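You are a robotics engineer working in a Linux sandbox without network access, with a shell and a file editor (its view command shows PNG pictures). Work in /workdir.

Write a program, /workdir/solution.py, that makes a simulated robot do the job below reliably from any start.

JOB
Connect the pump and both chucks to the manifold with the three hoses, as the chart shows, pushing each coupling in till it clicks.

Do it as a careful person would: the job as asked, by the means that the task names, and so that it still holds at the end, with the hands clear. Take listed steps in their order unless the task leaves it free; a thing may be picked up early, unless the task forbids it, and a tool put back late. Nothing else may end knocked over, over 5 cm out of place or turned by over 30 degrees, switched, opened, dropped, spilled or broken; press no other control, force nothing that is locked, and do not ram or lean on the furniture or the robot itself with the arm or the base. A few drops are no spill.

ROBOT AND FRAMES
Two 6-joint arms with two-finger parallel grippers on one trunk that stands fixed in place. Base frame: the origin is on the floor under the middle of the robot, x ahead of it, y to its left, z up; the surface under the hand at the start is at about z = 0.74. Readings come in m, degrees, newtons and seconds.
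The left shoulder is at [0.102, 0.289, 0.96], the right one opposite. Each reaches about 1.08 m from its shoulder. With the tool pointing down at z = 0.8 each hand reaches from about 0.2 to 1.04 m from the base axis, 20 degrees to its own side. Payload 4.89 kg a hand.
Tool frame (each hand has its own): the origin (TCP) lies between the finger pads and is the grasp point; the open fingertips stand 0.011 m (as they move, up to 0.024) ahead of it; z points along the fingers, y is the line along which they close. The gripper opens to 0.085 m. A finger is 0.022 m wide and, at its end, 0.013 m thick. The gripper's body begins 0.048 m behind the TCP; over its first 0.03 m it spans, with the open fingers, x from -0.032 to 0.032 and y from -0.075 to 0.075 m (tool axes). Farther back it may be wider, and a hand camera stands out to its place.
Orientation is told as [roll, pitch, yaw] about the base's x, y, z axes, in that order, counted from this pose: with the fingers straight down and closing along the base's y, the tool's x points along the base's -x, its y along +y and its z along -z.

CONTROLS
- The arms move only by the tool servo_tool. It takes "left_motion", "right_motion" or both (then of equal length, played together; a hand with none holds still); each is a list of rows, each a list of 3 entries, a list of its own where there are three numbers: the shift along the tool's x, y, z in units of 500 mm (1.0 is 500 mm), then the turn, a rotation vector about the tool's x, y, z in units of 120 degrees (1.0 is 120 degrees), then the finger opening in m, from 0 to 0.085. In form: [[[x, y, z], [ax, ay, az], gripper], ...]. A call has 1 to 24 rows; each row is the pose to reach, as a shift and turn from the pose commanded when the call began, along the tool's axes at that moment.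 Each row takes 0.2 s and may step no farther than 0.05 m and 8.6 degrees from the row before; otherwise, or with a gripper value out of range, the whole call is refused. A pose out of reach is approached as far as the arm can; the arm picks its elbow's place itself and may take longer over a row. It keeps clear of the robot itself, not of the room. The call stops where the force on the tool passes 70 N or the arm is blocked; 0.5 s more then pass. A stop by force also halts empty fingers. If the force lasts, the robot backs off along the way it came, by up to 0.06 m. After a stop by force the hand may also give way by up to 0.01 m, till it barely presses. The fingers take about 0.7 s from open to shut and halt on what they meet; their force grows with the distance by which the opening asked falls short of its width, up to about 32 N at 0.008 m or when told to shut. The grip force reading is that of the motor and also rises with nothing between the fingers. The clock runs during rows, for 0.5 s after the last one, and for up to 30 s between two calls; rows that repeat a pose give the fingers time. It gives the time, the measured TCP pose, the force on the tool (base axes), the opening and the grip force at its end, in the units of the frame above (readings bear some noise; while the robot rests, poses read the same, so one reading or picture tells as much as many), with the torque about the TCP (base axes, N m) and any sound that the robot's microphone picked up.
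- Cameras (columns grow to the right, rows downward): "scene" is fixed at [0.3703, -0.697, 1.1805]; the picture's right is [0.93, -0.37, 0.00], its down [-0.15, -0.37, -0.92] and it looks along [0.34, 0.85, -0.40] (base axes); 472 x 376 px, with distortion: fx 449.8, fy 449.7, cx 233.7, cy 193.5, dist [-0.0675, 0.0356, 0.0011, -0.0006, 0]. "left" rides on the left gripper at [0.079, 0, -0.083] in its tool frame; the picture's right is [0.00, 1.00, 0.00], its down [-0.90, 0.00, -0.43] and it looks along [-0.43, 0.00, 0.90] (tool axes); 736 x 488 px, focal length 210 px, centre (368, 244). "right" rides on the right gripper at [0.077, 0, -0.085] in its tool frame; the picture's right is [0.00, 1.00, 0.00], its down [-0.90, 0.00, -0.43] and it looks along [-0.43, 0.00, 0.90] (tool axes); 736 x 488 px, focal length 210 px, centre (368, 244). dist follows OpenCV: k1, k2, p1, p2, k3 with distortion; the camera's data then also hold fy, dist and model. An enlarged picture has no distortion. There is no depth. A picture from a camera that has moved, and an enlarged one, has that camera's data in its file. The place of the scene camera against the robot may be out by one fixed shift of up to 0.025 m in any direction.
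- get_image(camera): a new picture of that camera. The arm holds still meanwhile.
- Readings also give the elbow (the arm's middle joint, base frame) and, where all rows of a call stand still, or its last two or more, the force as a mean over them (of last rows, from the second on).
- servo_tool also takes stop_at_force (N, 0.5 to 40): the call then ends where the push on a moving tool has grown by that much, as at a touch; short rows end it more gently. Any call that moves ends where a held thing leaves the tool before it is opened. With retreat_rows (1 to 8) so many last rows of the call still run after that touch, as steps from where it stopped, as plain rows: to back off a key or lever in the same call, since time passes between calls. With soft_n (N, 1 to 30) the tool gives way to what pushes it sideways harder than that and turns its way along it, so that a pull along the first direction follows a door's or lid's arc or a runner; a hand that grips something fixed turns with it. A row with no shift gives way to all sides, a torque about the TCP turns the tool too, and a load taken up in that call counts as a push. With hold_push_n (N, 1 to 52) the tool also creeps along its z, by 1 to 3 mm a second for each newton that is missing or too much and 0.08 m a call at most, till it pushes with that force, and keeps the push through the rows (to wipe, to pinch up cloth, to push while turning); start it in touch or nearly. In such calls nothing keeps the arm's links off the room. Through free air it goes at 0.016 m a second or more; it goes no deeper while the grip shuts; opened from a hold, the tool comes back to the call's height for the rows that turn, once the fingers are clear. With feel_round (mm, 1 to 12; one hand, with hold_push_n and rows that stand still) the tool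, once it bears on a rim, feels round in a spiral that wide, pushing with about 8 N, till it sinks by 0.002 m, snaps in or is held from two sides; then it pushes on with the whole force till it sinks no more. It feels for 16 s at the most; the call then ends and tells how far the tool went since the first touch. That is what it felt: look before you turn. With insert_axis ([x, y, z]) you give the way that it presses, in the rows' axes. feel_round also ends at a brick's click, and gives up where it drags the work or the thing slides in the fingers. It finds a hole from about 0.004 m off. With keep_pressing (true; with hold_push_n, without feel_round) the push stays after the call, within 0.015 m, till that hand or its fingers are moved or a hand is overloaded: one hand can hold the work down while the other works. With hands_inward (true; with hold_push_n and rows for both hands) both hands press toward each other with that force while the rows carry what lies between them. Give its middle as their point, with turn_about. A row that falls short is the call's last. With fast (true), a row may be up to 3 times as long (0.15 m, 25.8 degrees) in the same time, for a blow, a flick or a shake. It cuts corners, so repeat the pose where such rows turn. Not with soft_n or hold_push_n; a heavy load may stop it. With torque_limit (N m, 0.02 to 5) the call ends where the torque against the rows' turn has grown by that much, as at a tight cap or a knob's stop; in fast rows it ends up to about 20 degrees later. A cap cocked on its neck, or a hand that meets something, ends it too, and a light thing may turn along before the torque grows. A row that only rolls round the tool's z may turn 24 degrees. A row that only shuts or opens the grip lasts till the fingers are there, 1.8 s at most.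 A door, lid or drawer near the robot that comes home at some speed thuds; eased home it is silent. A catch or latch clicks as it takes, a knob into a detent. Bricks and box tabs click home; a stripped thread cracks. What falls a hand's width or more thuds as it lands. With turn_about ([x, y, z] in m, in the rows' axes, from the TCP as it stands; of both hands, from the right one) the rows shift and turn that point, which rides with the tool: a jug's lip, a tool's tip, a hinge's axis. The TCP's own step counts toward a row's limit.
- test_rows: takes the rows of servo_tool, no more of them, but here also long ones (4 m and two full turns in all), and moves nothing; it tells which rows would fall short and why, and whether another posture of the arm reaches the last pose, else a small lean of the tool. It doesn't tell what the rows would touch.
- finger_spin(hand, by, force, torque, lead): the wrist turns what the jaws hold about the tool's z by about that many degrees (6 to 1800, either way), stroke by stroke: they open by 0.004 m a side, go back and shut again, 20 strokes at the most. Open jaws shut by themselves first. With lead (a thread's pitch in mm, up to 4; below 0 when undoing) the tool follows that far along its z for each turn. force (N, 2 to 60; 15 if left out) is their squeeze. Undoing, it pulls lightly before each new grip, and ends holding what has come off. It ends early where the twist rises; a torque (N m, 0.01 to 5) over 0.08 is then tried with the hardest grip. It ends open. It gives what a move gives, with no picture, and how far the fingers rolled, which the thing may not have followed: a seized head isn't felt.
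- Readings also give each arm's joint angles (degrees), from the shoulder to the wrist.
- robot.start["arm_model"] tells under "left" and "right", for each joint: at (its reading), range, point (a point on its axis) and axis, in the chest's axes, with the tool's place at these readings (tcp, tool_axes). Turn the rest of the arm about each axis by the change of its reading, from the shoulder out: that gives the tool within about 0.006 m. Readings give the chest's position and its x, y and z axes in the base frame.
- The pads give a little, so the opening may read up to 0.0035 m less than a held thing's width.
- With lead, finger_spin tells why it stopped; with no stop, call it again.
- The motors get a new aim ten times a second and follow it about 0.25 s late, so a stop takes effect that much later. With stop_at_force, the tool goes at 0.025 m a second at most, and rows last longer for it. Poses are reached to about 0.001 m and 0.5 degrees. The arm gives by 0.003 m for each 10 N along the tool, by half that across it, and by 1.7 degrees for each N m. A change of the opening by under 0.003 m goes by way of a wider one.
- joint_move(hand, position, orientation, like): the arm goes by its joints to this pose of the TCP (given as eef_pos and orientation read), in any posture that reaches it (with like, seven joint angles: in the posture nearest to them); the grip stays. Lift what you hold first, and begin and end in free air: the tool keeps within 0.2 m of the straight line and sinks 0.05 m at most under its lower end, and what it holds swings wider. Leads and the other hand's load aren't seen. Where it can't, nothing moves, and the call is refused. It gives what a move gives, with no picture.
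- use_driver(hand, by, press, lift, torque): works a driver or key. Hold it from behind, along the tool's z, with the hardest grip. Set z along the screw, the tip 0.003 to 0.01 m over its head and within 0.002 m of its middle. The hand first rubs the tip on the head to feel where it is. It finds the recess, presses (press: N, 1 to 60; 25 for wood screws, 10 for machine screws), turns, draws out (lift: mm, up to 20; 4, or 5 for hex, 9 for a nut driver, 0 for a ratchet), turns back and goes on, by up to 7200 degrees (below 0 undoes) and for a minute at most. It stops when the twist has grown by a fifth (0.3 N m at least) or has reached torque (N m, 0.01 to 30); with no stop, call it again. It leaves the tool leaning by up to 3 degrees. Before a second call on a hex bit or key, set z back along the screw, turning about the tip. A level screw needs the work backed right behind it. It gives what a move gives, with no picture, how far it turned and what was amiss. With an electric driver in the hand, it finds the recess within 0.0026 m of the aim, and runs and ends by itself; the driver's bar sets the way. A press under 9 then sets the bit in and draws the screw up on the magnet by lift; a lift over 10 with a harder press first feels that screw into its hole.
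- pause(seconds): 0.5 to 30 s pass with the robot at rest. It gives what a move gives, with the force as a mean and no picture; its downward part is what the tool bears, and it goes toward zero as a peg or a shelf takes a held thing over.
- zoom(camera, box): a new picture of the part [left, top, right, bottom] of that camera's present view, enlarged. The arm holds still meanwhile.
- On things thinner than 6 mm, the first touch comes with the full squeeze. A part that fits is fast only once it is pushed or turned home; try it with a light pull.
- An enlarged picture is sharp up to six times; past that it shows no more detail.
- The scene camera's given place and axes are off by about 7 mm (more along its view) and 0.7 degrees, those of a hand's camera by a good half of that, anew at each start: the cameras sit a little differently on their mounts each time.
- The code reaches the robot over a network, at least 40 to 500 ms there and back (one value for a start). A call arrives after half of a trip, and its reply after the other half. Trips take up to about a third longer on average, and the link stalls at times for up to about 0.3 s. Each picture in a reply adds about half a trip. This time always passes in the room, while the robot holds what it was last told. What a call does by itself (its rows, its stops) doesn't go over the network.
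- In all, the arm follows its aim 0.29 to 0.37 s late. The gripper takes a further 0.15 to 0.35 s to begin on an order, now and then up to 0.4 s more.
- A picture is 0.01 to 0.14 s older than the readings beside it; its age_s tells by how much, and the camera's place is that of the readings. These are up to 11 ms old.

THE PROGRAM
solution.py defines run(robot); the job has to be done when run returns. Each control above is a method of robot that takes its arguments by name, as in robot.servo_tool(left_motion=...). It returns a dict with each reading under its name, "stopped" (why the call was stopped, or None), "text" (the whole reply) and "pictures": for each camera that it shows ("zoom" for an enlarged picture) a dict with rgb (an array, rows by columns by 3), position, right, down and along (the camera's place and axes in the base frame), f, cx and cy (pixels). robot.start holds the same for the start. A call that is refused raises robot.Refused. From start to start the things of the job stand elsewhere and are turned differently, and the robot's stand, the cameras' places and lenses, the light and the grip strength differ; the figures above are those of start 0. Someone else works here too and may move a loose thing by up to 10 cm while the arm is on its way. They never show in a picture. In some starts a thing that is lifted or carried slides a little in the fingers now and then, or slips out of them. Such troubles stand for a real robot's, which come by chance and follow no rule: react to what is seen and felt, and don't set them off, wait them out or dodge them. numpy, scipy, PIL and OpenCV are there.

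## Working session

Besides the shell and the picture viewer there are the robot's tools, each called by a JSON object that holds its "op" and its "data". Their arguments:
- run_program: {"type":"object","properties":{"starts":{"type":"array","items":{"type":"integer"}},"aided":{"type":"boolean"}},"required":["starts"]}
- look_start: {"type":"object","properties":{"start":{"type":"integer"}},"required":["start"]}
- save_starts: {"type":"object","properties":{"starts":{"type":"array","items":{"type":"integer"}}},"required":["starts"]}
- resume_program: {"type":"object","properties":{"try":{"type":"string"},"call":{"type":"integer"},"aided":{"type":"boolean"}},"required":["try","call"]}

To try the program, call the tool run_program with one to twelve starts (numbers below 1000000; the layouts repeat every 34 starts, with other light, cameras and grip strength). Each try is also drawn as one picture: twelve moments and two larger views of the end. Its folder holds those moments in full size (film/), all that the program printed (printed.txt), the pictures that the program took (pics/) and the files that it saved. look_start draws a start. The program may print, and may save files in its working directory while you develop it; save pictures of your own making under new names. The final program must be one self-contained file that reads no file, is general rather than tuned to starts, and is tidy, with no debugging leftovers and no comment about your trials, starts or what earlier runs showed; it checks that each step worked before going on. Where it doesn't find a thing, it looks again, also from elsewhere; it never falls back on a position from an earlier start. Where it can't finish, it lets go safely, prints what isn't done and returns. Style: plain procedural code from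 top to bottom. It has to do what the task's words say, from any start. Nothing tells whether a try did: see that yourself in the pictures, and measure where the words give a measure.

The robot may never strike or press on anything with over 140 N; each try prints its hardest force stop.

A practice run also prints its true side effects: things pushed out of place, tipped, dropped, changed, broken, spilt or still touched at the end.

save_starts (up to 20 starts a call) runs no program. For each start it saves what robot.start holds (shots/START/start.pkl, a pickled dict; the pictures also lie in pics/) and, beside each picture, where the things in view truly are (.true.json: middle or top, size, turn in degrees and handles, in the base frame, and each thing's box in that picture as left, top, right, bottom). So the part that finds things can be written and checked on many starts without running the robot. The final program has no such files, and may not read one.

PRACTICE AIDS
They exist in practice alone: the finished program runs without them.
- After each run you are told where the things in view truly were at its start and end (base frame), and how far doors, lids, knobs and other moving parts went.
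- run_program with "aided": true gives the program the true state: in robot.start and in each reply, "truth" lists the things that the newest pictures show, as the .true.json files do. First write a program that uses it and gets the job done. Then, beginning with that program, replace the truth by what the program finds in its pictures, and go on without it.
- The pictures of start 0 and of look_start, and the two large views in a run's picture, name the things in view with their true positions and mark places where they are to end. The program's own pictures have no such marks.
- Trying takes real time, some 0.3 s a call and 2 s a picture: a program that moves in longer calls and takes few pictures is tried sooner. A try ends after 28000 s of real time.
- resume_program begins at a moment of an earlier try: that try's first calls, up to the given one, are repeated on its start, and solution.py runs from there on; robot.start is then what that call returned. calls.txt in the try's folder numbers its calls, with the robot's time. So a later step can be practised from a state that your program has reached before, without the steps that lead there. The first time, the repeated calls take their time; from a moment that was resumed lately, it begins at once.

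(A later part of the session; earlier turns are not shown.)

```bash
cd /workdir && cat src/p_work.py
```

```text
# ---------------------------------------------------------------- handling a coupling

def holding_pose(grip, pose, lift=0.0):
    """The tool's pose that puts a coupling, held with this grip, at a pose or that far above it."""
    axes = tool_axes(pose[3], grip.tilt + pose[4])
    return pose[:3] + lift * UP - axes @ grip.offset, axes


def held_pose(arm, grip):
    """Where the coupling in a hand is now."""
    return np.concatenate([arm.position + arm.axes @ grip.offset,
                           [yaw_of(arm.axes[:, 1]) - 90, tilt_of(arm.axes) - grip.tilt, 0.0]])


def grip_of(arm, pose):
    """The grip with which a hand holds a coupling that is at this pose."""
    return SimpleNamespace(offset=arm.axes.T @ (pose[:3] - arm.position) * [1, 0, 1], tilt=tilt_of(arm.axes) - pose[4])


def holds_coupling(arm):
    return 0.0125 < arm.width < 0.0195


def reach_over(job, arm, pose):
    """Takes one hand to a pose with its fingers half open, and the other out of its way."""
    arm.opening = GRIP_OPENING
    move_both(job, {hand: pose if other is arm else parked(job, other) for hand, other in job.arms.items()})


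def look_at_port(job, arm, port):
    """Looks closely for a coupling in a port, with a hand that is over it already."""
    rise(job, arm, 0.12)
    move(job, arm, holding_pose(USUAL_GRIP, at_port(job, port, 0.01), 0.075), rest=1)
    view = look_at(job, arm, at_port(job, port)[:3], 0.1)
    port.plug = plug_in_port(job, view, port, 0.42)
    keep('port', view, port.plug)  #D


def look_at_end(job, arm, end):
    """Measures a lying coupling anew with a hand that is over it; False if it isn't there any more."""
    colour = end.port.colour
    for _ in range(3):
        if not settle(job, arm, holding_pose(USUAL_GRIP, end.pose, 0.075), within=0.005, rest=1):
            return False
        table = table_only(job, look_at(job, arm, end.pose[:3], 0.13))
        view = without(table, plug_boxes(job))
        pose, _ = fit_coupling([view], colour, end.pose, (0.004, 0.004, 0, 8, 0, 0), (0.003, 0.002, 0.0015))
        pose, score = fit_coupling([view], colour, right_way_round(view, colour, pose), (0.002, 0.002, 0, 4, 0, 0),
                                   (0.001, 0.001, 0.0007), 200)
        say('  hover', pose[[0, 1, 3]], '%.2f' % score, (pose - end.pose)[[0, 1, 3]], {k: round(v, 1) for k, v in in_the_way(table, colour, pose).items() if v}, truth_of(colour, pose)); keep('hover', view, pose)  #D
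        if score < 0.4:
            return False
        shift, end.pose, end.hindered = pose - end.pose, pose, in_the_way(table, colour, pose)
        if abs(shift[3]) > 90:
            end.pose[3] = wrap(end.pose[3])
            return True
        if np.linalg.norm(shift[:3]) < 0.008 and abs(shift[3]) < 10:
            return True
    return False


def come_down(job, arm, pose):
    """Lowers the open fingers to a pose, feeling their way at last; returns how far short they ended."""
    position, axes = pose
    if settle(job, arm, (position + 0.04 * UP, axes), within=0.0015):
        settle(job, arm, pose, within=0.0015, step=0.005, stop_at_force=5)
    say('  down', '%.4f' % (arm.position[2] - position[2]), arm.force)  #D
    return arm.position[2] - position[2]


def pick_up(job, arm, pose):
    """Grips a coupling from above; returns the grip, or None with the fingers open again."""
    if come_down(job, arm, holding_pose(USUAL_GRIP, pose)) < 0.006:
        set_fingers(job, arm, 0.0)
        say('  closed', arm.width, arm.force)  #D
        if holds_coupling(arm):
            return grip_of(arm, pose)
        set_fingers(job, arm, GRIP_OPENING)
    return None


def carry(job, arm, grip, goal):
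    """Carries the held coupling over a pose, clear of the devices and plugs; False if it fell out."""
    start = held_pose(arm, grip)
    back = start.copy()
    back[:3] -= max(0.0, (start[:3] - job.row) @ job.inward + 0.06) * job.inward
    poses = [holding_pose(grip, start, 0.015)]
    poses += [holding_pose(grip, pose, job.row[2] + 0.028 - pose[2]) for pose in (back, goal)]
    reply = move(job, arm, *poses, step=0.025)
    say('  carried', arm.width, arm.force, reply['stopped'], reply.get('heard'))  #D
    return holds_coupling(arm) and not reply["stopped"]


def lay_down(job, arm, grip, colour):
    """Sets the held coupling on a free part of the table nearby."""
    spot = free_spot(job, colour, held_pose(arm, grip))
    say('  LAY', spot)  #D
    if carry(job, arm, grip, spot):
        position, axes = holding_pose(grip, spot, 0.001)
        position[2] = max(position[2], job.table + 0.028)
        move(job, arm, (position, axes), step=0.005, stop_at_force=4)


def see_grip(job, arm, colour, grip):
    """The grip as the hand's camera shows it, or None where that makes no sense."""
    expected = held_pose(arm, grip)
    view = look_at(job, arm, expected[:3], 0.065)
    view.maps["black"] = view.dark
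    bands = (0.003, 0.002, 0.0015, 0.001, 0.001, 0.0006, 0.0006, 0.0004)
    fits = [fit_coupling([view], colour, expected + np.append(slide * arm.axes[:, 2], [0, pitch, 0]),
                         (0.0003, 0.0005, 0.003, 0, 8, 0), bands, 200)
            for slide, pitch in ((0.0, 0.0), (0.005, 12.0))]
    pose, score = fits[1] if fits[1][1] > fits[0][1] + 0.08 else fits[0]
    tips = [place[:3] + NIPPLE_TIP * coupling_axes(place)[:, 0] for place in (pose, expected)]
    say('  held', [((p - expected)[[0, 2, 4]].round(4), round(s, 2)) for p, s in fits], 'tip %.4f' % (tips[0] - tips[1])[2], truth_of(colour, expected)); keep('held', view, pose)  #D
    if score < 0.25:
        return None
    # A change hardly larger than the camera's error counts only in part.
    trust = min(1.0, max(abs(tips[0][2] - tips[1][2]) / 0.003, abs(pose[4] - expected[4]) / 4))
    return grip_of(arm, expected + trust * (pose - expected))


def held_gap(job, arm, grip, port):
    return gap_to_seat(job, port, held_pose(arm, grip))


def clicks(reply):
    return "snap" in str(reply.get("heard"))


def push(job, arm, position, axes):
    """Pushes the held coupling towards a place beyond its seat, until it bears hard."""
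    return move(job, arm, (position, axes), step=0.002, rest=1, stop_at_force=20)


def push_home(job, arm, grip, port):
    """Pushes the held coupling in, feeling for the hole if it meets the rim; True if it has clicked home."""
    position, axes = holding_pose(grip, at_port(job, port, -0.009))
    reply = push(job, arm, position, axes)
    say('  push', '%.4f' % held_gap(job, arm, grip, port), arm.force, bool(reply['stopped']), reply.get('heard'), arm.width)  #D
    if not clicks(reply) and holds_coupling(arm) and held_gap(job, arm, grip, port) > 0.0065:
        move(job, arm, (arm.position - 0.002 * job.inward, axes))
        inward = (axes.T @ job.inward).tolist()
        reply = move(job, arm, arm.aim, rest=3, hold_push_n=26, feel_round=4, insert_axis=inward)
        say('  feel', '%.4f' % held_gap(job, arm, grip, port), arm.force, reply['stopped'], reply.get('heard'), arm.width)  #D
    port.clicked = clicks(reply) or (port.clicked and held_gap(job, arm, grip, port) < 0.002)
    return port.clicked and holds_coupling(arm)


def bears_pull(job, arm):
    """Tries the held coupling with a light pull and presses it to its seat again; True if it held."""
    seated, axes = arm.position, arm.aim[1]
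    for distance in (0.0035, 0.005, 0.0065):
        move(job, arm, (seated - distance * job.inward, axes), step=0.002, rest=2)
        say('  pull', '%.4f' % ((seated - arm.position) @ job.inward), arm.force)  #D
        if arm.force @ job.inward > 4.5:
            reply = push(job, arm, seated + 0.009 * job.inward, axes)
            say('  seat', '%.4f' % ((seated - arm.position) @ job.inward), arm.force, bool(reply['stopped']), reply.get('heard'))  #D
            if not reply["stopped"]:
                move(job, arm, (arm.position, axes))
            return holds_coupling(arm)
    return False


def line_up(job, arm, grip, port):
    """Checks the grip before a port and brings the nipple close to it; returns the grip and whether it will do."""
    seen = None
    if settle(job, arm, holding_pose(grip, at_port(job, port, 0.05)), within=0.005, step=0.015, rest=1):
        seen = see_grip(job, arm, port.colour, grip) if holds_coupling(arm) else None
    if seen is None or seen.offset[2] > GRIP_DEPTH + 0.006 or abs(seen.tilt - GRIP_TILT) > 6:
        return seen or grip, False
    move(job, arm, holding_pose(seen, at_port(job, port, 0.022)), step=0.015)
    return seen, settle(job, arm, holding_pose(seen, at_port(job, port, 0.017))) and holds_coupling(arm)


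def plug_in(job, arm, grip, port):
    """Brings the held coupling into its port, or else lays it down to be gripped anew."""
    for _ in range(3):
        gap = held_gap(job, arm, grip, port)
        if gap > 0.016:
            port.clicked = False
            grip, ready = line_up(job, arm, grip, port)
            if not ready:
                break
        else:
            move(job, arm, holding_pose(grip, at_port(job, port, gap)))
        port.latched = push_home(job, arm, grip, port) and bears_pull(job, arm)
        if port.latched or not holds_coupling(arm):
            return
        move(job, arm, holding_pose(grip, at_port(job, port, 0.025)), step=0.003, stop_at_force=20)
        say('  back', '%.4f' % held_gap(job, arm, grip, port), arm.force)  #D
        if held_gap(job, arm, grip, port) < 0.02:
            return
    if holds_coupling(arm):
        lay_down(job, arm, grip, port.colour)


def place_to_take_hose(job, course, turn):
    """The first place along a hose with room for the fingers, as its index and the tool's yaw, or None."""
    across, along = np.r_[-0.029:-0.0075:0.002, 0.008:0.03:0.002], np.r_[-0.013:0.014:0.002]
    for index, place in enumerate(course[2:24], 2):
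        beside = grid(place[:3], heading(place[3] + 90), heading(place[3]), across, along)
        yaw = min(wrap(place[3]) + np.array([-180, 0, 180]), key=lambda way: abs(way + turn / 2))
        if (scanned(job, "table", beside).min() > 0.5
                and fingers_fit(job, np.append(place[:2], job.table + HOSE_GRIP_HEIGHT), tool_axes(yaw, 0))
                and sum((scanned(job, other, beside) > 0.7).sum() for other in COLOURS) < 4):
            return index, yaw
    return None


def within_slack(job, colour, goal, length):
    """The goal, brought so near the hose's plugged end that this length of hose stays slack."""
    for port in job.ports:
        if port.colour == colour and port.plug is not None:
            away = (goal - port.plug[:3]) * [1, 1, 0]
            return goal - away * max(0.0, 1.0 - max(0.85 * length, 0.12) / np.linalg.norm(away))
    return goal


def draw_out(job, colour, pose, course):
    """Takes a hose near its coupling and draws that to a free place; False if there is no room for it."""
    turn = np.clip(np.clip(pose[3], -45, 45) - pose[3], -70, 70)
    found = place_to_take_hose(job, course, turn)
    if found is None:
        return False
    index, yaw = found
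    position = np.append(course[index, :2], job.table + HOSE_GRIP_HEIGHT)
    spot = free_spot(job, colour, pose, course, sideways=max(1.0, index / 5))
    if np.linalg.norm((spot - pose)[:2]) < 0.03:
        spot[:3] -= 0.03 * heading(pose[3])
    goal = spot[:3] + Rotation.from_euler("z", turn, degrees=True).apply(position - pose[:3])
    goal = within_slack(job, colour, goal, HOSE_LENGTH - 0.01 * index - np.linalg.norm((pose - course[0])[:2]))
    goal[2] = position[2] + 0.008
    arm = best_arm(job, course[index], np.append(goal, course[index, 3:]))
    say('DRAW', colour, arm.hand, pose, index, position, 'to', spot, goal, turn, clock())  #D
    reach_over(job, arm, (position + 0.1 * UP, tool_axes(yaw, 0)))
    if come_down(job, arm, (position, tool_axes(yaw, 0))) < 0.004:
        set_fingers(job, arm, 0.0)
        say('  hose', arm.width)  #D
        if 0.001 < arm.width < 0.009:
            reply = move(job, arm, (position + 0.008 * UP, tool_axes(yaw, 0)), (goal, tool_axes(yaw + turn, 0)),  #D
                         (goal - 0.005 * UP, tool_axes(yaw + turn, 0)), step=0.01, stop_at_force=5)  #D
            say('  drawn', reply['stopped'], reply.get('heard'), arm.force); set_fingers(job, arm, GRIP_OPENING); return True  #D
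            move(job, arm, (position + 0.008 * UP, tool_axes(yaw, 0)), (goal, tool_axes(yaw + turn, 0)),
                 (goal - 0.005 * UP, tool_axes(yaw + turn, 0)), step=0.01, stop_at_force=5)
        set_fingers(job, arm, GRIP_OPENING)
    return True


def easy_to_grip(job, end):
    return abs(end.pose[3]) < 120 and fingers_fit(job, *holding_pose(USUAL_GRIP, end.pose))


def take_from_table(job, arm, end):
    """Grips a lying coupling; one that is hard to get at is drawn free for the next go instead."""
    port = end.port
    port.misses += 1
    easy = easy_to_grip(job, end) and port.misses % 3 != 0
    if easy:
        reach_over(job, arm, holding_pose(USUAL_GRIP, end.pose, 0.11))
        if not look_at_end(job, arm, end):
            return None
        easy = easy_to_grip(job, end)
    if not easy or (max(end.hindered.values()) > 0.5 and port.misses < 4):
        rise(job, arm, 0.12)
        if draw_out(job, port.colour, end.pose, follow_hose(job, port.colour, end.pose)) or not easy:
            return None
    return pick_up(job, arm, end.pose)


def take_at_port(job, arm, port):
    """Grips a coupling that hangs in its port without having latched."""
    reach_over(job, arm, holding_pose(USUAL_GRIP, port.plug, 0.11))
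    look_at_port(job, arm, port)
    return None if port.plug is None else pick_up(job, arm, port.plug)


def connect(job, end):
    """One go at bringing a coupling into its port; the hand is empty afterwards."""
    port, lying = end.port, end.port.plug is None
    arm = best_arm(job, end.pose, at_port(job, port))
    say('CONNECT', port.name, arm.hand, end.pose, lying, clock())  #D
    grip = take_from_table(job, arm, end) if lying else take_at_port(job, arm, port)
    port.tries, port.plug = port.tries + 1, None
    if grip is None:
        return
    port.misses = 0
    stage = at_port(job, port, 0.05)
    if lying and spare_reach(arm, at_port(job, port)) < 0:
        stage[:2] = job.row[0] - 0.13, -0.03 * arm.side
        if carry(job, arm, grip, stage):
            lay_down(job, arm, grip, port.colour)
    elif not lying or carry(job, arm, grip, stage):
        plug_in(job, arm, grip, port)
    set_fingers(job, arm, GRIP_OPENING)
    if port.latched:
        port.plug = at_port(job, port)
    elif np.linalg.norm((held_pose(arm, grip) - at_port(job, port))[:3]) < 0.035:
        look_at_port(job, arm, port)
```

```bash
cd /workdir && cat src/y_run.py src/m_move.py src/o_plan.py
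```

```text
# ---------------------------------------------------------------- the job

def check_plugs(job):
    """Looks closely at every port; a coupling counts as latched only while it shows in its seat."""
    for port in job.ports:
        for arm in job.arms.values():
            rise(job, arm, 0.14)
        arm = best_arm(job, at_port(job, port))
        reach_over(job, arm, holding_pose(USUAL_GRIP, at_port(job, port), 0.11))
        look_at_port(job, arm, port)
        if port.plug is None and port.latched:
            port.plug = plug_in_port(job, nearest_view(job.views, port.middle), port, 0.3)
        if port.plug is None or gap_to_seat(job, port, port.plug) > 0.0025:
            port.latched = False


def fetch_lost_end(job):
    """Follows a hose from its plugged end as far as it shows, and draws the rest into view."""
    for port, other in itertools.permutations(job.ports, 2):
        if port.colour == other.colour and port.plug is None and other.plug is not None:
            course = follow_hose(job, port.colour, other.plug)[::-1]
            course[:, 3] += wrap(course[0, 3] + 180) - course[0, 3]
            pose = course[0].copy()
            pose[:3] += (HOSE_START + np.clip(HOSE_LENGTH - 0.01 * len(course), 0.0, 0.15)) * heading(pose[3])
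            if draw_out(job, port.colour, pose, course):
                return


def connect_all(job):
    """Works until every port shows its latched coupling, or there is nothing more to try."""
    fruitless = 0
    for _ in range(MOST_GOES):
        scan(job, SCAN_SHIFTS[fruitless % 3])
        ends = loose_ends(job)
        fruitless = 0 if ends else fruitless + 1
        if ends:
            connect(job, next_end(job, ends))
        elif fruitless % 3 == 1:
            check_plugs(job)
            if all(port.latched for port in job.ports) or fruitless > 9:
                return
        elif fruitless % 3 == 0:
            fetch_lost_end(job)
        if sum(port.tries for port in job.ports) > 20: return  #D


def run(robot):
    job = begin(robot)
    try:
        if survey(job):
            connect_all(job)
    except robot.Refused as refusal:
        print("A call was refused:", refusal)
        for arm in job.arms.values():
            set_fingers(job, arm, max(arm.opening, GRIP_OPENING))
    park(job)
    done = [port.name for port in job.ports if port.latched]
    missing = [name for name in itertools.chain(*CHART.values()) if name not in done]
    print("Not connected: " + ", ".join(missing) if missing else "All three hoses are connected.")


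# ---------------------------------------------------------------- moving and looking

def read(job, reply):
    """Keeps the readings of a reply."""
    for hand, arm in job.arms.items():
        turn = Rotation.from_euler("xyz", reply[hand + "_orientation"], degrees=True)
        arm.position, arm.axes = np.array(reply[hand + "_eef_pos"]), turn.as_matrix() @ FINGERS_DOWN
        arm.force = np.array(reply.get(hand + "_mean force", reply[hand + "_contact_force"]))
        arm.width = reply[hand + "_gripper_width"]
    return reply


def rows_through(arm, poses, step, least=1):
    """Rows that lead the tool from its last aim through these (position, axes) poses."""
    rows = [arm.aim]
    for position, axes in poses:
        start, start_axes = rows[-1]
        spin = Rotation.from_matrix(start_axes.T @ axes).as_rotvec()
        count = int(np.ceil(max(least, np.linalg.norm(position - start) / step, np.linalg.norm(spin) / 0.13)))
        rows += [(start + part * (position - start), start_axes @ Rotation.from_rotvec(part * spin).as_matrix())
                 for part in np.arange(1, count + 1) / count]
    return rows[1:]


def as_motion(arm, rows):
    start, start_axes = arm.aim
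    return [[(start_axes.T @ (position - start) / 0.5).tolist(),
             (Rotation.from_matrix(start_axes.T @ axes).as_rotvec(degrees=True) / 120.0).tolist(), arm.opening]
            for position, axes in rows]


def rows_for_call(arm, rows):
    """How many of these rows one call can take."""
    motion = as_motion(arm, rows[:24])
    return len(list(itertools.takewhile(lambda row: max(map(np.linalg.norm, row[:2])) < 0.9, motion)))


def play(job, paths, **options):
    """Plays the rows of one or both hands, given under their names; returns the last reply."""
    arms = [job.arms[hand] for hand in paths]
    while True:
        count = min(rows_for_call(arm, paths[arm.hand]) for arm in arms)
        motions = {arm.hand + "_motion": as_motion(arm, paths[arm.hand][:count]) for arm in arms}
        reply = read(job, job.robot.servo_tool(**motions, **options))
        missed = max(np.linalg.norm(arm.position - paths[arm.hand][count - 1][0]) for arm in arms)
        cut_short = reply["stopped"] or "out of reach" in reply["text"] or missed > 0.015 or "hold_push_n" in options
        if 'out of reach' in reply['text'] or missed > 0.015 and not reply['stopped']: say('  !!ASTRAY', missed, [l[:150] for l in reply['text'].split(chr(10)) if 'reach' in l])  #D
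        for arm in arms:
            arm.aim = (arm.position, arm.axes) if cut_short else paths[arm.hand][count - 1]
        paths = {hand: rows[count:] for hand, rows in paths.items()}
        if cut_short or not any(paths.values()):
            return reply


def move(job, arm, *poses, step=0.045, rest=0, **options):
    """Moves one hand through the poses, and rests there for so many rows."""
    rows = rows_through(arm, poses, step)
    return play(job, {arm.hand: rows + rows[-1:] * rest}, **options)


def move_both(job, goals):
    """Moves both hands at once, each straight to the pose given under its name."""
    count = max(len(rows_through(arm, [goals[hand]], 0.045)) for hand, arm in job.arms.items())
    paths = {hand: rows_through(arm, [goals[hand]], 0.045, count) for hand, arm in job.arms.items()}
    return play(job, {hand: rows + rows[-1:] for hand, rows in paths.items()})


def settle(job, arm, pose, within=0.0008, **options):
    """Moves a hand to a pose and corrects it by the readings; True if it got there."""
    for _ in range(4):
        if move(job, arm, pose, **options)["stopped"]:
            return False
        arm.aim = (arm.position, arm.axes)
        if np.linalg.norm(arm.position - pose[0]) < within:
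            break
    return np.linalg.norm(arm.position - pose[0]) < 0.005


def set_fingers(job, arm, opening):
    arm.opening = opening
    move(job, arm, arm.aim, rest=2)


def rise(job, arm, height):
    """Takes a hand straight up until it is at least that far over the table."""
    if arm.position[2] < job.table + height - 0.005:
        move(job, arm, (np.append(arm.aim[0][:2], job.table + height), arm.aim[1]))


def parked(job, arm):
    return np.array([0.6, 0.47 * arm.side, job.table + 0.3]), tool_axes(0, 10)


def look(job, arm, box):
    """An enlarged picture from a hand's camera."""
    view = make_view(job.robot.zoom(camera=arm.hand, box=[int(edge) for edge in box])["pictures"]["zoom"], arm.mount)
    corners = np.array(list(itertools.product((-0.014, 0.014), (-0.062, 0.062), (-0.02, 0.026))))
    view.fingers = arm.position + corners @ arm.axes.T
    return view


def look_at(job, arm, point, span):
    """An enlarged picture about a point, span metres from top to bottom, with its colour maps."""
    turned = {name: arm.axes @ way for name, way in arm.lens.items()}
    whole = make_view({**arm.picture, **turned, "position": arm.position + turned["position"]}, arm.mount)
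    size = np.array(whole.rgb.shape[1::-1])
    half = size / 2 * np.clip(span * whole.f / np.linalg.norm(point - whole.position) / size[1], 1 / 6, 1)
    middle = np.clip(project(whole, point), half, size - half)
    return add_colour_maps(look(job, arm, np.concatenate([middle - half, middle + half])))


def pose_to_see(arm, target, yaw, tilt, distance, below=10.0):
    """The tool's pose from which its camera sees target that many degrees clear of the fingertips."""
    slant = np.radians(tilt + 25.5 - below)
    axes = tool_axes(yaw, tilt)
    return target - distance * (np.sin(slant) * heading(yaw) - np.cos(slant) * UP) - axes @ arm.lens["position"], axes


def begin(robot):
    """What the program knows of the robot and the job."""
    arms = {hand: SimpleNamespace(hand=hand) for hand in HANDS}
    job = SimpleNamespace(robot=robot, table=TABLE_Z, ports=[], arms=arms)
    read(job, robot.start)
    for arm, side in zip(job.arms.values(), (1.0, -1.0)):
        arm.side, arm.aim, arm.opening, arm.mount = side, (arm.position, arm.axes), 0.085, np.zeros(6)
        arm.picture, arm.shoulder = robot.start["pictures"][arm.hand], np.array([0.06, 0.42 * side])
        arm.lens = {name: arm.axes.T @ arm.picture[name] for name in ("right", "down", "along")}
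        arm.lens["position"] = arm.axes.T @ (arm.picture["position"] - arm.position)
    return job


# ---------------------------------------------------------------- seeing how things lie

def at_port(job, port, gap=0.0):
    """The pose of a coupling in line with a port, that far out of its seat."""
    return np.concatenate([port.middle - (SEATED + gap) * job.inward, [job.yaw, 0.0, 0.0]])


def gap_to_seat(job, port, pose):
    return (at_port(job, port) - pose)[:3] @ job.inward


def plug_boxes(job):
    return [coupling_box(port.plug, 0.002) for port in job.ports if port.plug is not None]


def scan(job, shift):
    """Takes a view of the table from above with each hand."""
    for arm in job.arms.values():
        rise(job, arm, 0.12)
    middle = np.append(job.row[:2], job.table + 0.32) - 0.09 * job.inward + shift
    move_both(job, {hand: (middle + 0.2 * arm.side * heading(90), tool_axes(0, 0)) for hand, arm in job.arms.items()})
    job.views = [add_colour_maps(look(job, arm, WIDE_BOX)) for arm in job.arms.values()]
    job.tables = [table_only(job, view) for view in job.views]
    for view in job.views: keep('scan', view)  #D


def nearest_view(views, point):
    return min(views, key=lambda view: np.linalg.norm(view.position - point))


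def scanned(job, name, points):
    """One map of the last scan at a grid of points, each from the camera nearer to it."""
    left, right = (np.multiply(*sample(view, points, view.maps[name])) for view in job.tables)
    return np.where(points[..., 1] > np.mean([view.position[1] for view in job.tables]), left, right)


def follow_hose(job, colour, pose):
    """Places 0.01 m apart along the hose that leaves a coupling, as poses that head towards it."""
    view = nearest_view(job.tables, pose[:3])
    point = on_plane(view, project(view, pose[:3] - HOSE_START * heading(pose[3])), (job.table + 0.004) * UP, UP)
    yaw, turns, course, unseen = pose[3], np.arange(-24, 25, 3), [], 0
    while len(course) < HOSE_LENGTH / 0.01 and unseen < 5:
        course.append(np.concatenate([point, [yaw, 0.0, 0.0]]))
        ways = np.array([heading(yaw + turn) for turn in turns])
        filled = scanned(job, colour, point - np.arange(0.004, 0.021, 0.002)[:, None] * ways[:, None]).mean(1)
        unseen = 0 if filled.max() > 0.25 else unseen + 1
        if not unseen:
            weights = np.maximum(filled - 0.004 * np.abs(turns) - 0.7 * filled.max(), 0.0) + 1e-6
            yaw += np.average(turns, weights=weights)
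        point = point - 0.01 * heading(yaw)
    return np.array(course[:len(course) - unseen + 1])


def plug_in_port(job, view, port, least):
    """The pose of the coupling that a view shows in a port with at least that score, or None."""
    view = SimpleNamespace(**{**vars(view), "maps": {**view.maps, "black": view.dark}})
    fits = [fit_coupling([view], port.colour, at_port(job, port, gap), (0.003, 0.001, 0.0005, 3, pitch, 0),
                         (0.003, 0.002, 0.0015, 0.001, 0.001), 150) for gap, pitch in ((0.001, 1), (0.008, 8))]
    pose, score = max(fits, key=lambda fit: fit[1])
    say('  plug', port.name, port.latched, '%.2f %.2f' % (score, hose_behind(view, port.colour, pose)), pose - at_port(job, port))  #D
    if score < least or hose_behind(view, port.colour, pose) < 0.4:
        return None
    pose[:3] += min(0.0, gap_to_seat(job, port, pose)) * job.inward
    return pose


def couplings_on_table(job, colour, count):
    """The poses of at most that many loose couplings of a colour in the last scan, from left to right."""
    seen = [item for view in job.tables for item in find_couplings(job, without(view, plug_boxes(job)), colour)]
    say('  seen', colour, [(p[[0, 1, 3]].round(3), round(s, 2)) for p, s in seen])  #D
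    poses = []
    for pose, score in sorted(seen, key=lambda item: -item[1]):
        if score > 0.5 and all(np.linalg.norm((pose - other)[:2]) > 0.025 for other in poses):
            poses.append(pose)
    return sorted(poses[:count], key=lambda pose: -pose[1])


def loose_ends(job):
    """The couplings that still have to be pushed in, each with its port and what lies in its way."""
    ends = [SimpleNamespace(pose=port.plug, port=port)
            for port in job.ports if port.plug is not None and not port.latched]
    for colour in COLOURS:
        free = [port for port in job.ports if port.colour == colour and port.plug is None]
        poses = couplings_on_table(job, colour, len(free)) if free else []
        if len(poses) == 1 and follow_hose(job, colour, poses[0])[-1, 3] < poses[0][3]:
            free.reverse()
        ends += [SimpleNamespace(pose=pose, port=port) for pose, port in zip(poses, free)]
    for end in ends:
        end.hindered = in_the_way(nearest_view(job.tables, end.pose[:3]), end.port.colour, end.pose)
    return ends


# ---------------------------------------------------------------- choosing what to do next

def hose_course(first, second):
    """Roughly how a hose would lie between couplings at these two poses, from nipple to nipple."""
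    part = np.linspace(0.0, 1.0, 50)[:, None]
    ways = [heading(pose[3]) for pose in (first, second)]
    ends = [pose[:3] - HOSE_START * way for pose, way in zip((first, second), ways)]
    for bulge in np.arange(0.02, 0.4, 0.01):
        points = ((1 - part) ** 2 * ((1 + 2 * part) * ends[0] - 3 * part * bulge * ways[0])
                  + part ** 2 * ((3 - 2 * part) * ends[1] - 3 * (1 - part) * bulge * ways[1]))
        if np.linalg.norm(np.diff(points, axis=0), axis=1).sum() > HOSE_LENGTH:
            break
    return np.vstack([first[:3] + 0.01 * ways[0], points, second[:3] + 0.01 * ways[1]])[:, :2]


def next_end(job, ends):
    """The first of the order in which the fewest couplings get covered by hoses before their turn."""
    cover = {}
    for colour in COLOURS:
        ports = [port for port in job.ports if port.colour == colour]
        own = [index for index, end in enumerate(ends) if end.port.colour == colour]
        cover[colour, ()] = [end.hindered[colour] for end in ends]
        for moved in [part for count in (1, 2) for part in itertools.combinations(own, count)]:
            lying = {ends[index].port.name: ends[index].pose for index in own if index not in moved}
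            ports.sort(key=lambda port: port.name in lying)
            course = hose_course(*(lying.get(port.name, at_port(job, port)) for port in ports))
            gaps = [np.linalg.norm((course[:30] if end.port.colour == colour else course) - end.pose[:2], axis=1).min()
                    for end in ends]
            cover[colour, moved] = 0.7 * ramp(np.array(gaps), 0.075, 0.025)

    def cost(order):
        total = 0.0
        for place, index in enumerate(order):
            for colour in COLOURS:
                moved = tuple(sorted(other for other in order[:place] if ends[other].port.colour == colour))
                total += cover[colour, moved][index] * 0.9 ** place
            total += 0.02 * (place > 0 and ends[order[place - 1]].port.colour != ends[index].port.colour)
        first = ends[order[0]].port
        begun = any(port.latched for port in job.ports if port.colour == first.colour)
        return total + 0.2 * max(0, first.tries - 2) - 0.03 * begun - 1.0 * (first.plug is not None)

    order = min(itertools.permutations(range(len(ends))), key=cost)
    say('  order', [ends[i].port.name for i in order], '%.2f' % cost(order), [(e.port.name, {k: round(v, 1) for k, v in e.hindered.items() if v}) for e in ends if max(e.hindered.values())])  #D
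    return ends[order[0]]


def spare_reach(arm, pose):
    """How much farther an arm could stretch while it holds a coupling at this pose."""
    wrist = pose[:2] - 0.045 * heading(pose[3])[:2]
    return 0.92 - np.linalg.norm(wrist - arm.shoulder)


def best_arm(job, *poses):
    """The arm that reaches the first pose, and the others as well as may be."""
    able = [arm for arm in job.arms.values() if spare_reach(arm, poses[0]) > 0]
    return max(able or job.arms.values(), key=lambda arm: min(spare_reach(arm, pose) for pose in poses))


def fingers_fit(job, position, axes):
    """Whether the half-open fingers are clear of the devices with the tool at this pose."""
    points = np.array([edge * [x, y, 1] for edge in FINGER_EDGE for x in (-1, 1) for y in np.linspace(-1, 1, 5)])
    level = np.column_stack([job.inward, np.cross(UP, job.inward), UP])
    points = (position + points @ axes.T) @ level
    return not any(((points > (box @ level).min(0)) & (points < (box @ level).max(0))).all(1).any()
                   for box in device_boxes(job))


def free_spot(job, colour, pose, course=(), sideways=1.0):
    """A place on the table near a pose, clear of the devices, the table's edge and the other hoses."""
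    points = grid(np.append(pose[:2], job.table + 0.004), heading(90), heading(0), *[np.arange(-0.3, 0.3, 0.003)] * 2)
    taken = scanned(job, "table", points) < 0.5
    own = (np.abs((points - pose[:3]) @ coupling_axes(pose))[..., :2] < [0.036, 0.014]).all(-1) & (len(course) > 0)
    for other in COLOURS:
        if other != colour:
            taken |= (scanned(job, other, points) > 0.7) & ~own
    things = np.vstack([points[taken][:, :2], np.reshape(course, (-1, 6))[16:, :2]])
    spots = points[::3, ::3].reshape(-1, 3)
    room = cKDTree(things).query(spots[:, :2], distance_upper_bound=0.1)[0] if len(things) else 0.1
    ahead, aside = (spots - pose[:3]) @ heading(pose[3]), (spots - pose[:3]) @ heading(pose[3] + 90)
    cost = np.hypot(np.where(ahead > 0, 2 * sideways, 1.0) * ahead, sideways * aside)
    cost += 12.0 * np.maximum(0.0, 0.052 - room) + 5.0 * np.maximum(0.0, (spots - job.row) @ job.inward + 0.065)
    return np.concatenate([spots[cost.argmin(), :2], [job.table + LYING_HEIGHT, pose[3], 0.0, 0.0]])
```

```bash
cd /workdir && cat src/b_cam.py src/c_ports.py src/d_coupling.py
```

```text
# ---------------------------------------------------------------- geometry and cameras

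def heading(yaw):
    return np.array([np.cos(np.radians(yaw)), np.sin(np.radians(yaw)), 0.0])


def yaw_of(direction):
    return float(np.degrees(np.arctan2(direction[1], direction[0])))


def wrap(angle):
    return (angle + 180.0) % 360.0 - 180.0


def tool_axes(yaw, tilt):
    """The tool's axes with the fingers leaning by tilt towards the heading yaw."""
    return Rotation.from_euler("xyz", [0.0, -tilt, yaw], degrees=True).as_matrix() @ FINGERS_DOWN


def tilt_of(axes):
    return float(np.degrees(np.arctan2(-axes[2, 0], -axes[2, 2])))


def make_view(picture, mount=np.zeros(6)):
    """A picture with its camera's pose, corrected by the mount's shift and turn (camera axes)."""
    axes = np.column_stack([picture["right"], picture["down"], picture["along"]])
    return SimpleNamespace(rgb=picture["rgb"], picture=picture, f=picture["f"],
                           centre=np.array([picture["cx"], picture["cy"]]) - 0.5,
                           position=np.asarray(picture["position"]) + axes @ mount[:3],
                           axes=axes @ Rotation.from_rotvec(mount[3:]).as_matrix())


def project(view, points):
    local = (np.asarray(points) - view.position) @ view.axes
    return view.centre + view.f * local[..., :2] / np.maximum(local[..., 2:], 1e-4)


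def on_plane(view, pixels, point, normal):
    """Where the rays through these pixels meet a plane."""
    flat = (np.asarray(pixels, float) - view.centre) / view.f
    rays = np.concatenate([flat, np.ones(flat.shape[:-1] + (1,))], -1) @ view.axes.T
    return view.position + rays * (((point - view.position) @ normal) / (rays @ normal))[..., None]


def sample(view, points, image=None):
    """The picture's values at a grid of points in space, and which of them it shows."""
    image = view.rgb if image is None else image
    pixels = project(view, points).astype(np.float32)
    limit = np.array(image.shape[1::-1]) - 1
    values = cv2.remap(image.astype(np.float32), pixels[..., 0], pixels[..., 1], cv2.INTER_LINEAR,
                       borderMode=cv2.BORDER_REPLICATE)
    return values, ((pixels >= 0) & (pixels <= limit)).all(-1)


def grid(origin, across, down, columns, rows):
    return origin + np.asarray(columns)[None, :, None] * across + np.asarray(rows)[:, None, None] * down


# ---------------------------------------------------------------- seeing the ports

def ring_template(step):
    span = np.arange(-round(0.0145 / step), round(0.0145 / step) + 1) * step
    radius = np.hypot(*np.meshgrid(span, span))
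    dark = (radius < HOLE_RADIUS) | ((radius > RING_INNER) & (radius < RING_OUTER))
    template = cv2.GaussianBlur(1.0 - dark.astype(np.float32), (0, 0), 0.001 / step)
    return template - cv2.GaussianBlur(template, (0, 0), 0.004 / step)


def ring_match(view, points, step):
    """How much the picture looks like a port at each point of a grid on an upright plane."""
    rgb, shown = sample(view, points)
    shade = np.log(rgb.min(-1) + 8.0)
    shade -= cv2.GaussianBlur(shade, (0, 0), 0.004 / step)
    template = ring_template(step)
    half = len(template) // 2
    score = np.zeros(shade.shape, np.float32)
    score[half:-half, half:-half] = cv2.matchTemplate(shade, template, cv2.TM_CCOEFF_NORMED)
    return score * (ndimage.minimum_filter(shown, 2 * half - 1) > 0)


def fit_ring(view, guess, inward, reach):
    """The middle and colour of the port near guess, on the upright plane through it, or None."""
    side = np.cross(UP, inward)
    span = np.arange(-(reach + 0.016), reach + 0.016, 0.0005)
    points = grid(guess, side, UP, span, span)
    score = ring_match(view, points, 0.0005)
    if score.max() < 0.45:
        return None
    middle = points[np.unravel_index(score.argmax(), score.shape)]
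    radii = np.arange(0.002, 0.0140, 0.00025)
    turns = np.linspace(0, 2 * np.pi, 72, endpoint=False)
    spokes = np.cos(turns)[:, None] * side + np.sin(turns)[:, None] * UP
    waves = np.column_stack([np.cos(turns), np.sin(turns), np.cos(2 * turns), np.sin(2 * turns)])
    for _ in range(6):
        rgb, _ = sample(view, middle + radii[None, :, None] * spokes[:, None, :])
        shade = np.log(rgb.mean(-1) + 20.0)
        shade -= shade.mean(1, keepdims=True)
        profile = np.median(shade, 0)
        slope = np.gradient(profile, radii)
        shifts = -((shade - profile) @ slope) / (slope @ slope)
        weights = np.ones(len(turns))
        for _ in range(4):
            terms = np.linalg.lstsq(waves * weights[:, None], shifts * weights, rcond=None)[0]
            weights = 1.0 / np.sqrt(1.0 + ((shifts - waves @ terms) / 0.00015) ** 2)
        middle = middle + terms[0] * side + terms[1] * UP
    if np.percentile(np.abs(shifts - waves @ terms), 85) > 0.0003:
        return None
    band = np.median(rgb[:, (radii > 0.009) & (radii < 0.0105)], (0, 1)) + 8.0
    gap = np.median(rgb[:, (radii > 0.0055) & (radii < 0.0068)], (0, 1)) + 8.0
    tint = np.log(band / gap)
    colour = "red" if tint[0] - tint[1] > 0.3 else "blue" if tint[2] - tint[0] > 0.45 else "black"
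    return SimpleNamespace(middle=middle, colour=colour, picture=view.picture, pixel=project(view, middle))


def find_rings(view):
    """All ports that a picture shows on faces turned towards the robot."""
    ahead, side = heading(0), heading(90)
    level = (TABLE_Z + PORT_HEIGHT) * UP
    peaks = []
    for x in np.arange(view.position[0] + 0.1, view.position[0] + 0.5, 0.012):
        points = grid(level + x * ahead, side, UP, view.position[1] + np.arange(-0.45, 0.45, 0.001),
                      np.arange(-0.022, 0.0225, 0.001))
        score = ring_match(view, points, 0.001)
        best = (score > 0.5) & (score == ndimage.maximum_filter(score, 15))
        peaks += zip(score[best], points[best])
    rings = []
    for _, point in sorted(peaks, key=lambda peak: -peak[0]):
        point = on_plane(view, project(view, point), level, UP)
        if all(np.linalg.norm(point - ring.middle) > 0.025 for ring in rings):
            ring = fit_ring(view, point, ahead, 0.003)
            if ring is not None:
                rings.append(ring)
    return rings


def adjust(job, sightings):
    """Solves for the ports' places and both cameras' mounts from all (arm, ring) sightings."""
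    groups = []
    for arm, ring in sightings:
        for group in groups:
            if group[0][1].colour == ring.colour and np.linalg.norm(group[0][1].middle - ring.middle) < 0.07:
                group.append((arm, ring))
                break
        else:
            groups.append([(arm, ring)])
    groups = [group for group in groups if len(group) >= 3]
    if not groups:
        return []
    guesses = np.array([np.median([ring.middle for _, ring in group], 0) for group in groups])

    def misfit(unknowns):
        mounts, places = dict(zip(HANDS, unknowns[:12].reshape(2, 6))), unknowns[12:].reshape(-1, 3)
        pixels = [(project(make_view(ring.picture, mounts[arm.hand]), place) - ring.pixel) / 0.3
                  for group, place in zip(groups, places) for arm, ring in group]
        return np.concatenate(pixels + [unknowns[:12] / 0.012, (places - guesses).ravel() / 0.05])

    unknowns = np.concatenate([job.arms[hand].mount for hand in HANDS] + [guesses.ravel()])
    for loss in ("soft_l1", "cauchy"):
        unknowns = least_squares(misfit, unknowns, loss=loss, x_scale=0.001, max_nfev=40).x
    for hand, mount in zip(HANDS, unknowns[:12].reshape(2, 6)):
        job.arms[hand].mount = mount
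    ports = [SimpleNamespace(middle=place, colour=group[0][1].colour)
             for group, place in zip(groups, unknowns[12:].reshape(-1, 3))]
    return sorted(ports, key=lambda port: -port.middle[1])


# ---------------------------------------------------------------- seeing the hoses and couplings

def ramp(value, low, high):
    return np.clip((value - low) / (high - low), 0.0, 1.0)


def add_colour_maps(view):
    """Gives the view a map from 0 to 1 for each hose colour, judged against the table's wood."""
    rgb = cv2.GaussianBlur(view.rgb.astype(np.float32), (0, 0), 0.6) + 10.0
    red, green, blue = np.moveaxis(rgb, -1, 0)
    woody = (red > 1.2 * blue) & (red < 1.3 * green) & (green < 1.1 * red) & (green > 60)
    wood = np.percentile(rgb[woody], 65, axis=0) if woody.sum() > 500 else np.array([200.0, 185.0, 135.0])
    red, green, blue = np.moveaxis(rgb / wood.astype(np.float32), -1, 0)
    redness, blueness = (red - green) / (red + green), (blue - red) / (blue + red)
    view.maps = {"red": ramp(redness, 0.06, 0.40), "blue": ramp(blueness, 0.20, 0.56)}
    plain = 1.0 - cv2.dilate(ramp(view.maps["red"] + view.maps["blue"], 0.3, 0.7), np.ones((3, 3), np.uint8))
    grey = ramp(np.maximum(red, green), 0.85, 0.5) * ramp(blueness, 0.0, 0.08) * plain
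    view.maps["black"] = cv2.morphologyEx(grey, cv2.MORPH_OPEN, np.ones((3, 3), np.uint8))
    view.dark = ramp(np.maximum(red, green), 0.55, 0.30) * plain
    view.wood = (np.abs(redness) < 0.06) & (blueness > -0.2) & (blueness < 0.06) & (green > 0.4)
    return view


def box_corners(origin, ahead, along, across, up):
    """The corners of an upright box, given by its spans ahead, to the left and upwards."""
    return origin + np.array(list(itertools.product(along, across, up))) @ [ahead, np.cross(UP, ahead), UP]


def device_boxes(job):
    """The devices and their mounting tabs."""
    boxes = []
    for port in job.ports:
        if port.name in DEVICES:
            half, depth, height = DEVICES[port.name]
            foot, tabs = port.middle - PORT_HEIGHT * UP, half + 0.025
            boxes.append(box_corners(foot, job.inward, (-0.001, depth), (-half - 0.002, half + 0.002), (0.0, height)))
            boxes.append(box_corners(foot, job.inward, (depth / 2 - 0.016, depth), (-tabs, tabs), (0.0, 0.006)))
    return boxes


def coupling_box(pose, margin):
    half = BODY_HALF + margin
    return box_corners(pose[:3], heading(pose[3]), (-HOSE_START, half[0]), (-half[1], half[1]), (-half[2], half[2]))


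def without(view, boxes, keep=None):
    """A copy of the view whose colour maps are cleared where it shows these boxes."""
    keep = np.ones(view.rgb.shape[:2], np.float32) if keep is None else keep
    for corners in boxes:
        if ((corners - view.position) @ view.axes[:, 2]).min() > 0.02:
            cv2.fillConvexPoly(keep, cv2.convexHull(np.round(project(view, corners)).astype(np.int32)), 0.0)
    maps = {colour: view.maps[colour] * keep for colour in COLOURS}
    return SimpleNamespace(**{**vars(view), "maps": {**maps, "table": keep}})


def table_only(job, view):
    """A copy of the view whose colour maps are cleared off the table and on the devices and fingers."""
    keep = np.zeros(view.rgb.shape[:2], np.float32)
    width = int(0.012 * view.f / (view.position[2] - job.table)) | 1
    wood = cv2.morphologyEx(view.wood.astype(np.uint8), cv2.MORPH_OPEN, np.ones((5, 5), np.uint8))
    patches, count = ndimage.label(cv2.dilate(wood, np.ones((width, width), np.uint8)))
    if count:
        largest = patches == 1 + np.bincount(patches.ravel())[1:].argmax()
        cv2.fillConvexPoly(keep, cv2.convexHull(cv2.findNonZero(wood * largest)), 1.0)
    return without(view, device_boxes(job) + [view.fingers], keep)


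def coupling_axes(poses):
    """A coupling's pose is its body's middle, then yaw, nose-up pitch and roll in degrees."""
    angles = np.asarray(poses)[..., [5, 4, 3]] * [1.0, -1.0, 1.0]
    return Rotation.from_euler("xyz", angles, degrees=True).as_matrix()


def outline(eyes):
    """The outline of a coupling's colour as seen from each eye: points, outward normals, weights."""
    core = BODY_HALF - BODY_ROUNDING
    corners = np.array(list(itertools.product((-1.0, 1.0), repeat=3)))
    points, normals, weights = [], [], []
    for axis, count in enumerate((7, 4, 4)):
        signs = np.repeat(corners[corners[:, axis] > 0], count, 0)
        places = signs * core
        places[:, axis] = np.tile((np.arange(count) + 0.5) / count * 2 - 1, 4) * core[axis]
        signs[:, axis] = 0.0
        rays = places - eyes[:, None]
        across = np.cross(rays / np.linalg.norm(rays, axis=-1, keepdims=True), np.eye(3)[axis])
        length = np.linalg.norm(across, axis=-1) + 1e-9
        agrees = across * signs
        normal = np.abs(across) * signs / length[..., None]
        points.append(places + BODY_ROUNDING * normal)
        normals.append(normal)
        weights.append(length * 2 * core[axis] / count * ((agrees.min(-1) >= 0) | (agrees.max(-1) <= 0)))
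    rays = corners * core - eyes[:, None]
    first = np.cross(rays, [0.01, 1.0, 0.0])
    second = np.cross(rays, first)
    first, second = (way / np.linalg.norm(way, axis=-1, keepdims=True) for way in (first, second))
    for turn in (np.arange(12) + 0.5) * np.pi / 6:
        normal = np.cos(turn) * first + np.sin(turn) * second
        points.append(corners * core + BODY_ROUNDING * normal)
        normals.append(normal)
        weights.append(BODY_ROUNDING * np.pi / 3 * ((normal * corners).min(-1) >= 0))
    points, normals, weights = (np.concatenate(part, 1) for part in (points, normals, weights))
    rays = points - eyes[:, None]
    rays /= np.linalg.norm(rays, axis=-1, keepdims=True)
    weights *= np.linalg.norm(np.cross(rays, np.array([-0.019, 0.0, 0.0]) - points), axis=-1) > 0.0065
    turns = np.arctan2(eyes[:, 2], eyes[:, 1])[:, None] + np.array([-0.5, 0.0, 0.5])
    rim = np.stack([np.full_like(turns, -HOSE_START), HOSE_RADIUS * np.cos(turns), HOSE_RADIUS * np.sin(turns)], -1)
    rays = rim - eyes[:, None]
    forward = np.cross(rays, np.cross([1.0, 0.0, 0.0], rays))
    forward /= np.linalg.norm(forward, axis=-1, keepdims=True)
    return (np.concatenate([points, rim], 1), np.concatenate([normals, forward], 1),
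            np.concatenate([weights, np.full(turns.shape, 0.004)], 1))


def outline_score(view, colour, poses, band):
    """For each pose, the share of the outline that has the colour inside it and not outside."""
    axes = coupling_axes(poses)
    points, normals, weights = outline(np.einsum("nij,ni->nj", axes, view.position - poses[:, :3]))
    turned = axes.transpose(0, 2, 1)
    inner, outer = (sample(view, poses[:, None, :3] + (points + sign * band * normals) @ turned, view.maps[colour])[0]
                    for sign in (-1.0, 1.0))
    return (inner * (1.0 - outer) * weights).sum(1) / weights.sum(1)


def fit_coupling(views, colour, guess, spread, bands, count=300):
    """The pose about guess, within some spread, whose outline suits the views best, and its score."""
    random = np.random.default_rng(0)
    spread = np.asarray(spread, float)
    best, factor = np.array(guess, float), np.diag(spread)
    for band in bands:
        poses = best + random.standard_normal((count, 6)) @ factor
        poses[0] = best
        scores = np.mean([outline_score(view, colour, poses, band) for view in views], 0)
        merit = scores - 0.004 * (((poses - guess) / (spread + 1e-9)) ** 2).sum(1)
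        order = np.argsort(-merit)
        best, score = poses[order[0]], scores[order[0]]
        leading = poses[order[:count // 12]] - best
        scatter = 0.7 * leading.T @ leading / len(leading) + 0.15 * factor.T @ factor
        free = spread > 0
        factor[np.ix_(free, free)] = np.linalg.cholesky(scatter[np.ix_(free, free)]).T
    return best, float(score)


def hose_behind(view, colour, pose):
    """How plainly a hose of that colour leaves the coupling's rear end."""
    axes = coupling_axes(pose)
    points = grid(pose[:3], axes[:, 1], -axes[:, 0], np.arange(-0.006, 0.0061, 0.001), np.arange(0.025, 0.05, 0.002))
    return float(sample(view, points, view.maps[colour])[0].max(1).mean())


def right_way_round(view, colour, pose):
    """The pose or its reverse, whichever has the hose at its rear and the bright ferrule in between."""
    ways = np.array([pose, pose + [0, 0, 0, 180, 0, 0]])
    merit = outline_score(view, colour, ways, 0.0015) + [0.3 * hose_behind(view, colour, way) for way in ways]
    return ways[merit.argmax()]


def find_couplings(job, view, colour):
    """The loose couplings of one colour in a view from above, as (pose, score), the best first."""
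    step, level = 0.0015, job.table + LYING_HEIGHT
    points = grid(np.append(job.row[:2], level + 0.003), np.cross(UP, job.inward), job.inward,
                  np.arange(-0.75, 0.75, step), np.arange(-0.42, 0.1, step))
    values, shown = sample(view, points, view.maps[colour])
    disc = cv2.getStructuringElement(cv2.MORPH_ELLIPSE, (11, 11)).astype(np.float32)
    filled = cv2.filter2D(values * shown, -1, disc / disc.sum())
    standing_out = filled - cv2.blur(values, (31, 31))
    peaks = (filled > 0.55) & (standing_out > 0.3) & (standing_out == ndimage.maximum_filter(standing_out, 17))
    found = []
    for point in points[peaks][np.argsort(-standing_out[peaks])[:6]]:
        starts = np.array([[point[0], point[1], level, yaw, 0.0, 0.0] for yaw in range(-90, 90, 10)])
        start = starts[outline_score(view, colour, starts, 0.004).argmax()]
        pose, _ = fit_coupling([view], colour, start, (0.004, 0.004, 0, 25, 0, 0), (0.004, 0.003, 0.002, 0.002), 150)
        pose = right_way_round(view, colour, pose)
        pose, score = fit_coupling([view], colour, pose, (0.002, 0.002, 0, 6, 0, 0), (0.002, 0.0015, 0.0015), 120)
        pose[3] = wrap(pose[3])
        if score > 0.3:
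            found.append((pose, score + 0.3 * hose_behind(view, colour, pose)))
    return sorted(found, key=lambda item: -item[1])


def in_the_way(view, own, pose):
    """For each colour, how far (0 to 1) such a hose lies over a coupling or where the fingers come down."""
    ways = heading(pose[3] + 90), heading(pose[3])
    across, along = np.r_[-0.029:-0.0105:0.001, 0.011:0.0295:0.001], np.r_[-0.03:0.0305:0.001]
    beside = grid(pose[:3] - 0.003 * UP, *ways, across, along)
    past_shadow = (np.abs(across) > 0.021) | (np.abs(along)[:, None] > 0.027)
    over = grid(pose[:3] + 0.006 * UP, *ways, np.r_[-0.008:0.0085:0.001], np.r_[-0.013:NIPPLE_TIP:0.001])
    around = without(view, [coupling_box(pose, 0.002)]).maps
    strict = {**view.maps, "black": view.dark * view.maps["table"]}
    shares = {}
    for colour in COLOURS:
        patches = sample(view, beside, around[colour])[0] > 0.6
        area = ndimage.binary_propagation(patches & past_shadow, mask=patches)[np.abs(along) < 0.0145].sum()
        if colour != own:
            area += (sample(view, over, strict[colour])[0] > 0.6).sum()
        shares[colour] = float(ramp(area, 10, 50))
    return shares
```

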